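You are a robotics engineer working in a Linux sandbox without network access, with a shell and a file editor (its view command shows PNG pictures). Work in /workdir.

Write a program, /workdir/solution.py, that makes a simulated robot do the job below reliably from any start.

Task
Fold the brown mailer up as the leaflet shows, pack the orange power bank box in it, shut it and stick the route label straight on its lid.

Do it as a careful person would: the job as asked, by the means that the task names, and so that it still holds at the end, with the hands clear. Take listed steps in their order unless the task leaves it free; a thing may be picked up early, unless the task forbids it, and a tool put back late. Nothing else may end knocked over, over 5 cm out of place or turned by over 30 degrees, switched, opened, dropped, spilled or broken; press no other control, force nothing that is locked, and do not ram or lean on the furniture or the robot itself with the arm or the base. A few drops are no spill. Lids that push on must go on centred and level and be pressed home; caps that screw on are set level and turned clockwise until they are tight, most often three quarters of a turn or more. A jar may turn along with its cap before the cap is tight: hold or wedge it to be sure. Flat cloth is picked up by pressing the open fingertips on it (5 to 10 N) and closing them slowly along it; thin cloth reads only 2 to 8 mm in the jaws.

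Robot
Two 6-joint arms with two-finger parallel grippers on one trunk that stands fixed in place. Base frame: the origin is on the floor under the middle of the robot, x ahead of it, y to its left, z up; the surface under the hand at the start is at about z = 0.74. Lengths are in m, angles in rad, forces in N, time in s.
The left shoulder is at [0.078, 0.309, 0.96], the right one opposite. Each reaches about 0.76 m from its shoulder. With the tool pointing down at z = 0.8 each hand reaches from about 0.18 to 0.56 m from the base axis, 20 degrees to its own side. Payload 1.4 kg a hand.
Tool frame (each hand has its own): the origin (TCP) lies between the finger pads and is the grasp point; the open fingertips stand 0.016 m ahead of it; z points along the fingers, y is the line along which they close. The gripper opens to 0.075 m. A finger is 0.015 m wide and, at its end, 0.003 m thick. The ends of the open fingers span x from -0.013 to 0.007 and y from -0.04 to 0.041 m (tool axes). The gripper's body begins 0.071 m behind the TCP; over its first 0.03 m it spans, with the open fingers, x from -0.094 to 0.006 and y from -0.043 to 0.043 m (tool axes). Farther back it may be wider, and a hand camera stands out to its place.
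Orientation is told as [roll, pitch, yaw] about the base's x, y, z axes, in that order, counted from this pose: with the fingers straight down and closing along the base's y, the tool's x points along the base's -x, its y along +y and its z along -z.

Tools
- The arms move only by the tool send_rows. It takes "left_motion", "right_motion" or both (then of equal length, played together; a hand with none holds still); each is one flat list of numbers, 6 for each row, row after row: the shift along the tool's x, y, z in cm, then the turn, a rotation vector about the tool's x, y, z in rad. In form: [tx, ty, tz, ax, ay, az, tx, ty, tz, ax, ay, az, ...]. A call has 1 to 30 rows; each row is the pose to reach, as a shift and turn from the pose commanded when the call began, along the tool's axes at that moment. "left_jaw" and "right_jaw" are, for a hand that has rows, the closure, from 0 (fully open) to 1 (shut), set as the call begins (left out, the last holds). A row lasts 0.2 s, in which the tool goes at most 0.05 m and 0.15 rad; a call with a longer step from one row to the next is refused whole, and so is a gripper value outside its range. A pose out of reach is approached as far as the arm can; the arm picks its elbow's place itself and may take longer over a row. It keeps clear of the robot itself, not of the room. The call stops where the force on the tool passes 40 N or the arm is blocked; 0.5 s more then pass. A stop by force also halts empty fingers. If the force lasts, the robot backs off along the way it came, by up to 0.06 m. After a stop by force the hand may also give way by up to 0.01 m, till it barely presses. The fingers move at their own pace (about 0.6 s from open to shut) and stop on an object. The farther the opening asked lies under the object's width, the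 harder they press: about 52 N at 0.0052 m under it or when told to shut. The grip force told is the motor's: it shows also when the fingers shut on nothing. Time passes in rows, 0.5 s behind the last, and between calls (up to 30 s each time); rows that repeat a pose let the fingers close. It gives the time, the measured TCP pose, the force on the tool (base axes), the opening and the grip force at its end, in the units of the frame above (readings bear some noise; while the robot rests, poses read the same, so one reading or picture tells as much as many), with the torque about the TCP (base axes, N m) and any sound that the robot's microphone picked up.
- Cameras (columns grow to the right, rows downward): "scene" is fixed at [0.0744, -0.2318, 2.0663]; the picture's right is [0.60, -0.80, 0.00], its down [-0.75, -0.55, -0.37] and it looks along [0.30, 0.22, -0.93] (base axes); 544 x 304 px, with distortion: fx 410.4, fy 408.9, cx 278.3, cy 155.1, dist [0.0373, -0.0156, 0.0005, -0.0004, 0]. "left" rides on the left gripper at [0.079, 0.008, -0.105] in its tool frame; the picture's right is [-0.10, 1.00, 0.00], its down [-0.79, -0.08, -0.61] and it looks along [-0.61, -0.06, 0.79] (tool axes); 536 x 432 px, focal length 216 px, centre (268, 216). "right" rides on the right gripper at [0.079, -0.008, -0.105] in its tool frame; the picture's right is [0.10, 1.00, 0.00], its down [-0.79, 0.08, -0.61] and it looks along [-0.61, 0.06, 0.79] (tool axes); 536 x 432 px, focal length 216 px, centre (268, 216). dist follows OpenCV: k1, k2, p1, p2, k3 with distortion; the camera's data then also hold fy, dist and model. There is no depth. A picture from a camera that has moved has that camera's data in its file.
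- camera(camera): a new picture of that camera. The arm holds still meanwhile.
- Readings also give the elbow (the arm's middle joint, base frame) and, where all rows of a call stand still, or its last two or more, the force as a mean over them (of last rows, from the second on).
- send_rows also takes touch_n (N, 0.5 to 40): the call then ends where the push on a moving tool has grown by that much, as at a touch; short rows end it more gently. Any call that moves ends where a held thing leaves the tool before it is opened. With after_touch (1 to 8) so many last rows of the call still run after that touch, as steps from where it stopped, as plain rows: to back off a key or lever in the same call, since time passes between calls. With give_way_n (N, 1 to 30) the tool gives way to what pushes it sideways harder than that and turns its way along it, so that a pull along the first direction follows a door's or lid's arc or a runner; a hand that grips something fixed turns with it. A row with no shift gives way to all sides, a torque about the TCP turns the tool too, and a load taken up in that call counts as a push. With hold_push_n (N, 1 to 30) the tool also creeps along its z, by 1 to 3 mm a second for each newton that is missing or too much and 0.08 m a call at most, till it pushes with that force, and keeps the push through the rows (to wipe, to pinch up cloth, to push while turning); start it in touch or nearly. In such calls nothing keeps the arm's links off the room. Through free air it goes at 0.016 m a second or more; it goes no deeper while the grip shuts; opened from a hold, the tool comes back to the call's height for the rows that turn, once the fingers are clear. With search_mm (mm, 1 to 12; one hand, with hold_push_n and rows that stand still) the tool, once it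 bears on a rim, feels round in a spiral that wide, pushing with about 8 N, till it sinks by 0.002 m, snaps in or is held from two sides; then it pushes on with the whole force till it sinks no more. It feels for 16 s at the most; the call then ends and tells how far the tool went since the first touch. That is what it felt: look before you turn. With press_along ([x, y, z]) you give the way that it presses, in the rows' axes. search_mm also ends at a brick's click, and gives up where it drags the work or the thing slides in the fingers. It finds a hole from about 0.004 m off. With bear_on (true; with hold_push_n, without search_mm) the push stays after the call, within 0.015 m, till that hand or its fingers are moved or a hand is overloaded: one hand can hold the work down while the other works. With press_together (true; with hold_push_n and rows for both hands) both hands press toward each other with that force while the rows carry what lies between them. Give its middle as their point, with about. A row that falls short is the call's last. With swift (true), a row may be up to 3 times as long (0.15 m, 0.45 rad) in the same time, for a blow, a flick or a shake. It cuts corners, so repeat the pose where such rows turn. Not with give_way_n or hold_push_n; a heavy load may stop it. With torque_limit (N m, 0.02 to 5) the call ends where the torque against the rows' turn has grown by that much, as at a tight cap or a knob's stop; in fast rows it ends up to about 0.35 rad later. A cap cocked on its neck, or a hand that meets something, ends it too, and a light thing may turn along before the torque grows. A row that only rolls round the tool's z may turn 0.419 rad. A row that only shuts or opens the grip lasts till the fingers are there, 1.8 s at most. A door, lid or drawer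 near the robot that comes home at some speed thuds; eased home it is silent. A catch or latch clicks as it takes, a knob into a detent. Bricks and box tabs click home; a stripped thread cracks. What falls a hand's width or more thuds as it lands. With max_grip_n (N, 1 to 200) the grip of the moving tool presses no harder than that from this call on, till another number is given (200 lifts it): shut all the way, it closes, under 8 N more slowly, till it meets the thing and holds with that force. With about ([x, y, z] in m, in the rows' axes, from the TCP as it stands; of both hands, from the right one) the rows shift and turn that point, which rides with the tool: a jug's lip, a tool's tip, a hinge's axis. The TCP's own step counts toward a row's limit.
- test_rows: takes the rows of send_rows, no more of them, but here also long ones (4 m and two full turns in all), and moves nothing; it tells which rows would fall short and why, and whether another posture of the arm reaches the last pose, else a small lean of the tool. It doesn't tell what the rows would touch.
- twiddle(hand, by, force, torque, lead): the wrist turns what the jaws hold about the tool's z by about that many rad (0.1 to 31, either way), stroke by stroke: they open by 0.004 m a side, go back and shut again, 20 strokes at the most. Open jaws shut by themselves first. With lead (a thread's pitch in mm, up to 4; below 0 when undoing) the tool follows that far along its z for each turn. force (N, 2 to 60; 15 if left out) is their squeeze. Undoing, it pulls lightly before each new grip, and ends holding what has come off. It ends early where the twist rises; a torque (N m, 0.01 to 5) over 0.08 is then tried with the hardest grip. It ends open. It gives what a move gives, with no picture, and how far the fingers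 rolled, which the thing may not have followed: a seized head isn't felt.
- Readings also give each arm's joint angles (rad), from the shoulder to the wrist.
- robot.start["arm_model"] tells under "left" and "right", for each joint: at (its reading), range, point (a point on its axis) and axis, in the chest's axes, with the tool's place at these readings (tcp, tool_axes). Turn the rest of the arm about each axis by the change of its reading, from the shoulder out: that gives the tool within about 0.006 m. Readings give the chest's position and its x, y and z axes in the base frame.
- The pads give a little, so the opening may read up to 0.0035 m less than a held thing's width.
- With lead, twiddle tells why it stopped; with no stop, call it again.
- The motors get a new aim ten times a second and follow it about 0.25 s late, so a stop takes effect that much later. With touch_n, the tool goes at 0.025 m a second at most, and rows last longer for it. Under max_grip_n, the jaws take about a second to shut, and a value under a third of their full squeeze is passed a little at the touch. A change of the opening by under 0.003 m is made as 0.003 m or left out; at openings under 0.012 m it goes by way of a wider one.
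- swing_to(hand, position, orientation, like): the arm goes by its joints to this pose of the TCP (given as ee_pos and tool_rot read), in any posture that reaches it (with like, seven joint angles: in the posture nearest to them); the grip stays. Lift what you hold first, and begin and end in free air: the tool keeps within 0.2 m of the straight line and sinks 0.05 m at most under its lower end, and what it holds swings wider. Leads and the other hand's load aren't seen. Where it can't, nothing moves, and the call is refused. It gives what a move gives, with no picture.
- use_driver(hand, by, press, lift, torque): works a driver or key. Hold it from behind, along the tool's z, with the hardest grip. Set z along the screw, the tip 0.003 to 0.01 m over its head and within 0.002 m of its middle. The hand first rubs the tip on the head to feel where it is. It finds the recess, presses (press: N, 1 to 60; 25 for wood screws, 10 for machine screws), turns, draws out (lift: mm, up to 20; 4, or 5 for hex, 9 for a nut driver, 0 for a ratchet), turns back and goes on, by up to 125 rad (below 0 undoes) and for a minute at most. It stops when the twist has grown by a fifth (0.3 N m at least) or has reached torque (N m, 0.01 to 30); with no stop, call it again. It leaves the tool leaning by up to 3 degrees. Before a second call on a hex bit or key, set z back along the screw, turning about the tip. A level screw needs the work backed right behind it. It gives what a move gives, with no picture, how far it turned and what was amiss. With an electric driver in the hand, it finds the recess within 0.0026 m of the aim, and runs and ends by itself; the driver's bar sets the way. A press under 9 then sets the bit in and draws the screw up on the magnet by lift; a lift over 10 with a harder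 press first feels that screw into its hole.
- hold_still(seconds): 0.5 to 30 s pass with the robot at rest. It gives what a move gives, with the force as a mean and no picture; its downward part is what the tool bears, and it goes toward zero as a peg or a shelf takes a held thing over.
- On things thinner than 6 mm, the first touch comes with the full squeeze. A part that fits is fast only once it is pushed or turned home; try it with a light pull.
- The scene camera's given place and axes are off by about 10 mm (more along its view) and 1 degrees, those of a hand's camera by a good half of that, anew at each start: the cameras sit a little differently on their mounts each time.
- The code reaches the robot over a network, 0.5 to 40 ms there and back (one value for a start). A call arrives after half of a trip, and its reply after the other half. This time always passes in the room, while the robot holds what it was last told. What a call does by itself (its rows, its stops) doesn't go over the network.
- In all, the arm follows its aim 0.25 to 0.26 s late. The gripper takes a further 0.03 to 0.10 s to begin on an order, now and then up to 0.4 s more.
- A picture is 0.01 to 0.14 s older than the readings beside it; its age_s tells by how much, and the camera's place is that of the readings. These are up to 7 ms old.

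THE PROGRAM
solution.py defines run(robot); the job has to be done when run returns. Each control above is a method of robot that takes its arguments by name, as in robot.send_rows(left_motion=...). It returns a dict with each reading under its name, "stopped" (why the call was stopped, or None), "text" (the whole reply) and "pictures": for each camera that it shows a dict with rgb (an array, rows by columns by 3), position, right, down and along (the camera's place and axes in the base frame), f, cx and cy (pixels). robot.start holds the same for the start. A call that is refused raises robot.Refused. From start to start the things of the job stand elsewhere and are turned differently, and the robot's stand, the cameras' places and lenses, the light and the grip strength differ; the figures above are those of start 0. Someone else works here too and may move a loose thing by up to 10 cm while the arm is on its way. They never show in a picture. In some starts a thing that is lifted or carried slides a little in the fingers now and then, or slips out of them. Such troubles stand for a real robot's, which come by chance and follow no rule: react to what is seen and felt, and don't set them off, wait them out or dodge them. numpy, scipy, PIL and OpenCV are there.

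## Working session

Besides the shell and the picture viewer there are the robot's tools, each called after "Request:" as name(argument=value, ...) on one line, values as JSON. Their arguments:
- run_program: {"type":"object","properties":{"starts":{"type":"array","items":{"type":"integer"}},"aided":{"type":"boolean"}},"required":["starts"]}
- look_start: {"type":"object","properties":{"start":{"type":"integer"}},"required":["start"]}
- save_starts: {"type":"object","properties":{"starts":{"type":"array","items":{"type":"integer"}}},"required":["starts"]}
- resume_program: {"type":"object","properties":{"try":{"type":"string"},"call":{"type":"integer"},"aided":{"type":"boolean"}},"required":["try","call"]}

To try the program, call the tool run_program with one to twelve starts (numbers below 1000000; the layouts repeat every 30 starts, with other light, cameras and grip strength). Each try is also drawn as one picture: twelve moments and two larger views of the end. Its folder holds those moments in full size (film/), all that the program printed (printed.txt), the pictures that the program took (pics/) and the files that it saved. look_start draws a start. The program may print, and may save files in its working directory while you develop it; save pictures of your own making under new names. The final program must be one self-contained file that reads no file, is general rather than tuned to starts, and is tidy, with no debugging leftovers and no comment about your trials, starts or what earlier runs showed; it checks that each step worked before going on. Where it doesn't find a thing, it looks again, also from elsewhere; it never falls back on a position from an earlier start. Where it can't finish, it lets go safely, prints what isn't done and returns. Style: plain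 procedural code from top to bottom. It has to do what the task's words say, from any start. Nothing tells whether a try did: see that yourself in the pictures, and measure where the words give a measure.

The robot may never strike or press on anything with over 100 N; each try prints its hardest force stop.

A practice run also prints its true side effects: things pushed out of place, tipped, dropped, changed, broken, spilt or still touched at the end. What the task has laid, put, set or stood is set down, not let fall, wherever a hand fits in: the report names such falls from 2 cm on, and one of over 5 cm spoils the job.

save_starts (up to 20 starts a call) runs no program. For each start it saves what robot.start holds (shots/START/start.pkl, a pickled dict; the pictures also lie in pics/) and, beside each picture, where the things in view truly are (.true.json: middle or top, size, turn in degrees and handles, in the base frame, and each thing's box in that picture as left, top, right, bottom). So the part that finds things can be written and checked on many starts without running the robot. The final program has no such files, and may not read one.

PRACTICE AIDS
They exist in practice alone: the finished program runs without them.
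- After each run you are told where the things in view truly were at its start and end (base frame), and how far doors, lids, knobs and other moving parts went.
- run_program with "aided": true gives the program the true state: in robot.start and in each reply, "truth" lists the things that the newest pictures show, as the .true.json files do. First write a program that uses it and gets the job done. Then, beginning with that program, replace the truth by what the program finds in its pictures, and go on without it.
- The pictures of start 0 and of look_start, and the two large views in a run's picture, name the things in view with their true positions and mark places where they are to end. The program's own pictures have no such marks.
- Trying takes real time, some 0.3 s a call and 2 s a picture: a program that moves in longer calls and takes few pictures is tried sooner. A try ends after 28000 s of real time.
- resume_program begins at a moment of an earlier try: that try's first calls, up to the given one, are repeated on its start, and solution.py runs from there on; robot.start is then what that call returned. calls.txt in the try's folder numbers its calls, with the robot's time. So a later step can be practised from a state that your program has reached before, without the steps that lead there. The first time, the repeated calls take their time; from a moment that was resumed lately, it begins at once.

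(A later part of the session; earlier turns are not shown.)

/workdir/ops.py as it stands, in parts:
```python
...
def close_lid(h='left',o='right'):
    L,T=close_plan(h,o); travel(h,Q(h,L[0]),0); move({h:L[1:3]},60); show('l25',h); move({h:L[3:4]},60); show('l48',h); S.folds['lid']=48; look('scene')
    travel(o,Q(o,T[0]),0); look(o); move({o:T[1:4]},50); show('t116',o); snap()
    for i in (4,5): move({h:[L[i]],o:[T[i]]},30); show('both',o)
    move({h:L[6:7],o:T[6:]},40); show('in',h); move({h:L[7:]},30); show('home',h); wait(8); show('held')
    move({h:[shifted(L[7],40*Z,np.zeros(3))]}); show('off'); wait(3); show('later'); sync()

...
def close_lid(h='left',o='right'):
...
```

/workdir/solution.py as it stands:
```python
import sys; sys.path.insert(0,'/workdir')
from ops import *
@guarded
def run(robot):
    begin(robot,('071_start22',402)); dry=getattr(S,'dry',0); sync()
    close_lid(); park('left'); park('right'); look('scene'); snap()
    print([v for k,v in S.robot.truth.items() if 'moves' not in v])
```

```bash
cd /workdir; ls; wc -l src/*.py ops.py harness.py dry.py solution.py
```

```text
__pycache__
an1.py
an10.py
an11.py
an12.py
an2.py
an3.py
an4.py
an5.py
an6.py
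an7.py
an8.py
an9.py
build.py
core.py
dev0.py
dev1.py
dev2.py
dry.py
half.npy
harness.py
kin.py
ops.py
pics
runs
sheet.py
shots
solution.py
src
start0
t1.py
t2.py
t3.py
t4.py
t5.py
t6.py
t7.py
tmp
  167 src/a_geometry.py
  142 src/b_arm.py
  230 src/c_motion.py
  203 src/d_vision.py
  134 src/e_calibrate.py
  289 ops.py
   62 harness.py
   47 dry.py
    7 solution.py
 1281 total
```

```bash
cd /workdir
cat src/a_geometry.py src/b_arm.py
```

```text
"""Fold the mailer, pack the power bank in it, shut it and stick the label on its lid.

Lengths are in mm and forces in N. Joint angles are in rad, all other angles in degrees.
"""
import itertools
import re
from types import SimpleNamespace

import cv2
import numpy as np
from scipy.ndimage import map_coordinates
from scipy.optimize import least_squares
from scipy.sparse.csgraph import dijkstra
from scipy.spatial.transform import Rotation

HANDS = ('left', 'right')
OTHER = {'left': 'right', 'right': 'left'}
TABLE = 740.0
X, Y, Z = np.eye(3)

# What the program knows about the robot and the room; run() fills it in.
S = SimpleNamespace()


class Failed(Exception):
    """A step did not work."""


# ---------------------------------------------------------------- geometry

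def cos(degrees):
    return np.cos(np.radians(degrees))


def sin(degrees):
    return np.sin(np.radians(degrees))


def unit(v):
    return np.asarray(v, float) / np.linalg.norm(v, axis=-1, keepdims=True)


def wrap(degrees, period=360):
    return (degrees + period / 2) % period - period / 2


def from_rotvec(v):
    return Rotation.from_rotvec(v).as_matrix()


def to_rotvec(R):
    return Rotation.from_matrix(R).as_rotvec()


def spin(axis, radians):
    """Rotation matrices about a unit axis, for one angle or many."""
    K = np.array([[0, -axis[2], axis[1]], [axis[2], 0, -axis[0]], [-axis[1], axis[0], 0]])
    a = np.asarray(radians, float)[..., None, None]
    return np.eye(3) + np.sin(a) * K + (1 - np.cos(a)) * (K @ K)


def turn(axis, degrees):
    return spin(axis, np.radians(degrees))


def pose(p, R=np.eye(3)):
    p = np.asarray(p, float)
    T = np.zeros(np.broadcast_shapes(p.shape[:-1], R.shape[:-2]) + (4, 4))
    T[..., :3, :3], T[..., :3, 3], T[..., 3, 3] = R, p, 1
    return T


def on_table(x, y, yaw):
    return pose([x, y, TABLE], turn(Z, yaw))


def yaw_of(T):
    return np.degrees(np.arctan2(T[1, 0], T[0, 0]))


def inverse(T):
    return np.linalg.inv(T)


def apply(T, points):
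    return np.asarray(points, float) @ np.swapaxes(T[..., :3, :3], -1, -2) + (
        T[..., None, :3, 3] if np.ndim(points) > 1 else T[..., :3, 3])


def nudged(T, twist):
    """T shifted and turned about its own origin, along the base axes."""
    return pose(T[:3, 3] + twist[:3], from_rotvec(twist[3:]) @ T[:3, :3])


def difference(A, B):
    """The twist that nudges B into A."""
    return np.r_[A[:3, 3] - B[:3, 3], to_rotvec(A[:3, :3] @ B[:3, :3].T)]


def pointing(fingers, camera_side):
    """Tool axes from the way the fingers point and the side that the camera is on."""
    z = unit(fingers)
    y = unit(np.cross(z, camera_side))
    return np.array([np.cross(y, z), y, z]).T


# ---------------------------------------------------------------- the mailer's shape
# Mailer frame: origin under the middle of its base, x to its right, y toward the lid.
# A name ending in + or - is the panel on the +x or -x side.

CARD = 3.0


def both_sides(half):
    return half + [(-x, y) for x, y in reversed(half) if x]


def list_panels():
    """Each panel: its parent, a point on its crease, the way it points when flat, its outline."""
    panels = {
        'base': (None, (0, 0), (0, 1), both_sides([(88.2, -51.5), (88.2, 51.5)])),
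        'front': ('base', (0, -51.5), (0, -1),
                  both_sides([(0, -100.5), (7.5, -103.5), (11, -111.2), (85, -111.2), (85, -51.5)])),
        'back': ('base', (0, 51.5), (0, 1), both_sides([(85, 51.5), (85, 110.5)])),
        'lid': ('back', (0, 110.5), (0, 1), both_sides([(76.8, 110.5), (76.8, 210.2)])),
        'tuck': ('lid', (0, 210.2), (0, 1),
                 both_sides([(72.3, 210.2), (72.3, 243), (69.5, 253), (61.5, 261), (50, 264.3)])),
    }
    ear = [(85, 54.8), (128, 54.8), (132.3, 59), (132.3, 93.5), (107.5, 108), (85, 108.8)]
    for mark, s in (('+', 1), ('-', -1)):
        for name, parent, crease, outline in (
                ('front ear', 'front', (85, -81.8), [(x, -y) for x, y in reversed(ear)]),
                ('back ear', 'back', (85, 81.8), ear),
                ('outer', 'base', (88.2, 0), [(88.2, -53.3), (147.2, -53.3), (147.2, 53.3), (88.2, 53.3)]),
                ('top', 'outer' + mark, (147.2, 0), [(147.2, -49.3), (154, -49.3), (154, 49.3), (147.2, 49.3)]),
                ('inner', 'top' + mark, (154, 0), [(154, -49), (210.8, -46.3), (210.8, -10), (213.8, -8),
                                                   (213.8, 8), (210.8, 10), (210.8, 46.3), (154, 49)]),
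                ('wing', 'lid', (76.8, 171), [(76.8, 112.5), (85, 114.5), (94.5, 118.8), (103, 124.8), (112, 134),
                                              (120, 145), (126.7, 156), (126.7, 186.5), (76.8, 204.2)])):
            panels[name + mark] = (parent, (s * crease[0], crease[1]), (s, 0), [(s * x, y) for x, y in outline[::s]])
    return panels


PANELS = list_panels()
NAMES = list(PANELS)
CREASE = {name: np.array([*panel[1], CARD / 2]) for name, panel in PANELS.items()}
OUTWARD = {name: np.array([*panel[2], 0.0]) for name, panel in PANELS.items()}


def panel_poses(folds, frame=np.eye(4)):
    """For each panel the transform from the flat blank to where it is, given the creases' angles."""
    poses = {'base': frame}
    for name in NAMES[1:]:
        R = turn(np.cross(OUTWARD[name], Z), folds[name])
        poses[name] = poses[PANELS[name][0]] @ pose(CREASE[name] - R @ CREASE[name], R)
    return poses


def panel_blocks(folds, frame):
    """The mailer as thin blocks, each a pose and half sizes."""
    blocks = []
    for name, T in panel_poses(folds, frame).items():
        low, high = np.min(PANELS[name][3], 0), np.max(PANELS[name][3], 0)
        blocks.append((T @ pose([*(low + high) / 2, CARD / 2]), np.array([*(high - low) / 2, CARD / 2])))
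    return blocks


# ---------------------------------------------------------------- the arms

SIDE = {'left': -1, 'right': 1}
FOOT = {hand: pose([60, -300 * SIDE[hand], 960]) for hand in HANDS}
JOINTS = [0, 1, 3, 4, 5, 6]
LOW = np.array([-2.58, -1.53, 0.04, -1.53, 0.04, -2.05])
HIGH = np.array([3.01, 2.05, 2.85, 1.53, 3.10, 2.05])
LINKS = np.array([(20, 0, 0), (0, 0, 264), (-60, 0, 245), (0, 0, 74), (0, 0, 0), (44, 0, 166.3)])
STIFFNESS = np.array([80, 80, 80, 10, 10, 10]) * 1e3       # of the motors, N mm / rad
SAG = np.array([0, 1.3, 1.3, 10, 8, 10]) * 1e-6            # of the gears behind them, rad / (N mm)
BACKLASH = np.array([2, 1.5, 0.7, 1.3, 2.8, 1.7]) * 1e-3
FRICTION = np.array([9, 24, 18, 21, 20, 17]) * 1e-3        # how far a moving joint trails its aim
DOWN = np.diag([-1.0, 1.0, -1.0])
TIP = np.array([0, 0, 16.0])
OPEN = 75.0


def chain(hand, q):
    """The tool's pose, the joints' axes and a point on each, for one posture or many."""
    s, foot = SIDE[hand], S.arm[hand].foot
    q = np.asarray(q, float) - [0, 0, 0, 0, np.pi / 2, 0]
    R, p = foot[:3, :3], np.broadcast_to(foot[:3, 3], q.shape[:-1] + (3,))
    axes, points = [], []
    for j, axis in enumerate((s * Z, Y, Y, Y, s * X, s * Z)):
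        R = R @ spin(axis, q[..., j])
        axes.append(R @ axis)
        points.append(p)
        p = p + R @ LINKS[j]
    return pose(p, R), np.stack(axes, -2), np.stack(points, -2)


def forward(hand, q):
    return chain(hand, q)[0]


def posture(hand, T):
    """Joint angles for tool poses; NaN where the arm is too short."""
    s, T = SIDE[hand], inverse(S.arm[hand].foot) @ T
    wrist = T[..., :3, 3] - T[..., :3, :3] @ LINKS[5]
    yaw = np.arctan2(wrist[..., 1], wrist[..., 0])
    R = spin(Z, -yaw) @ T[..., :3, :3]
    pitch = np.arctan2(R[..., 0, 2], R[..., 2, 2]) % (2 * np.pi)
    out = np.hypot(wrist[..., 0], wrist[..., 1]) - LINKS[0, 0] - LINKS[3, 2] * np.sin(pitch)
    up = wrist[..., 2] - LINKS[3, 2] * np.cos(pitch)
    upper, fore = np.linalg.norm(LINKS[1:3], axis=1)
    with np.errstate(invalid='ignore'):
        bend = np.arccos((out ** 2 + up ** 2 - upper ** 2 - fore ** 2) / (2 * upper * fore))
    shoulder = np.arctan2(out, up) - np.arctan2(fore * np.sin(bend), upper + fore * np.cos(bend))
    elbow = bend + np.arctan2(-LINKS[2, 0], LINKS[2, 2])
    return np.stack([s * yaw, shoulder, elbow, pitch - shoulder - elbow,
                     np.pi / 2 - s * np.arcsin(np.clip(R[..., 1, 2], -1, 1)),
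                     s * np.arctan2(R[..., 1, 0], R[..., 1, 1])], -1)


def told_pose(hand, q):
    """The pose that the robot reports, or must be told, for motor angles."""
    return FOOT[hand] @ inverse(S.arm[hand].foot) @ forward(hand, q)


def motor_angles(hand, told):
    return posture(hand, S.arm[hand].foot @ inverse(FOOT[hand]) @ told)


def joint_margin(q):
    """How far postures keep from the joints' ends, in rad; below 0 if out of reach."""
    return np.nan_to_num(np.minimum(q - LOW, HIGH - q), nan=-1).min(-1)


def load_torques(axes, points, place, force):
    return (axes * np.cross(place[..., None, :] - points, np.asarray(force, float)[..., None, :])).sum(-1)


def weight_torques(hand, q):
    T, axes, points = chain(hand, q)
    total = 0
    for weight, last_joint, place in ((11.8, 1, (points[..., 1, :] + points[..., 2, :]) / 2),
                                      (9.8, 2, (points[..., 2, :] + points[..., 3, :]) / 2),
                                      (4.9, 4, points[..., 4, :]), (7.8, 5, apply(T, [-35, 0, -100]))):
        total = total + load_torques(axes, points, place, -weight * Z) * (np.arange(6) <= last_joint)
    return total


def misreading(hand, q):
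    """True joint angles less the motors' readings."""
    return S.arm[hand].zero + S.arm[hand].sag * weight_torques(hand, q)


def tool_pose(hand):
    """Where the tool truly is."""
    arm = S.arm[hand]
    lag = arm.aim + arm.lead - arm.read
    strain = np.sign(lag) * BACKLASH + SAG * STIFFNESS * (lag - np.clip(lag, -arm.friction, arm.friction))
    return forward(hand, arm.read + misreading(hand, arm.read) - strain)


# ---------------------------------------------------------------- keeping clear

FINGER_BALLS = np.array([(0, 2, 11, 5.5), (-2, 3, -4, 8), (-14, 3, -6, 7), (-3, 5, -24, 11), (-26, 5, -24, 11),
                         (-4, 10, -45, 13), (-30, 10, -45, 13), (-56, 10, -48, 12), (-85, 10, -57, 12)], float)
PALM_BALLS = np.array([(x, y, -80, 19) for x in (-12, -46, -80) for y in (-25, 0, 25)] + [
    (-44, 0, -112, 34), (-44, 0, -145, 34), (-44, 0, -172, 38), (79, 0, -105, 18), (45, 0, -118, 13),
    (15, 0, -115, 13)], float)

TRUNK = [(pose([0, 0, 600]), np.array([168, 480, 262])), (pose([-50, 0, 1000]), np.array([110, 130, 400])),
         (pose([60, 300, 900]), np.array([66, 66, 110])), (pose([60, -300, 900]), np.array([66, 66, 110]))]


def arm_balls(hand, q, gap):
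    """Centres and radii of balls that cover fingers, palm, camera and arm. The two fingertips come first."""
    T, axes, points = chain(hand, q)
    fingers = [(x, s * (y + gap / 2), z, r) for x, y, z, r in FINGER_BALLS for s in (1, -1)]
    balls = np.vstack([fingers, PALM_BALLS, getattr(S.arm[hand], 'load', np.zeros((0, 4)))])
    elbow, wrist = points[..., 2:3, :], points[..., 3:4, :]
    forearm = elbow + (wrist - elbow) * np.linspace(0, 1, 6)[:, None]
    motor = points[..., 4:5, :] + SIDE[hand] * axes[..., 4:5, :] * np.array([[-70], [39]])
    return np.concatenate([apply(T, balls[:, :3]), motor, forearm], -2), np.r_[balls[:, 3], 40, 29, [38] * 6]


def gap_to_blocks(balls, blocks):
    """For each posture, the least distance from the balls to any of the blocks."""
    centres, radii = balls
    least = np.full(centres.shape[:-2], 1e3)
    for T, half in blocks:
        beyond = np.abs((centres - T[:3, 3]) @ T[:3, :3]) - half
        distance = np.linalg.norm(np.maximum(beyond, 0), axis=-1) + np.minimum(beyond.max(-1), 0)
        least = np.minimum(least, (distance - radii).min(-1))
    return least


def gap_to_balls(balls, others):
    distance = np.linalg.norm(balls[0][..., :, None, :] - others[0][..., None, :, :], axis=-1)
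    return (distance - balls[1][:, None] - others[1]).min((-1, -2))


def gap_to_table(balls):
    return (balls[0][..., 2] - balls[1]).min(-1) - TABLE


def gap_to_trunk(balls):
    return gap_to_blocks(balls, TRUNK)
```

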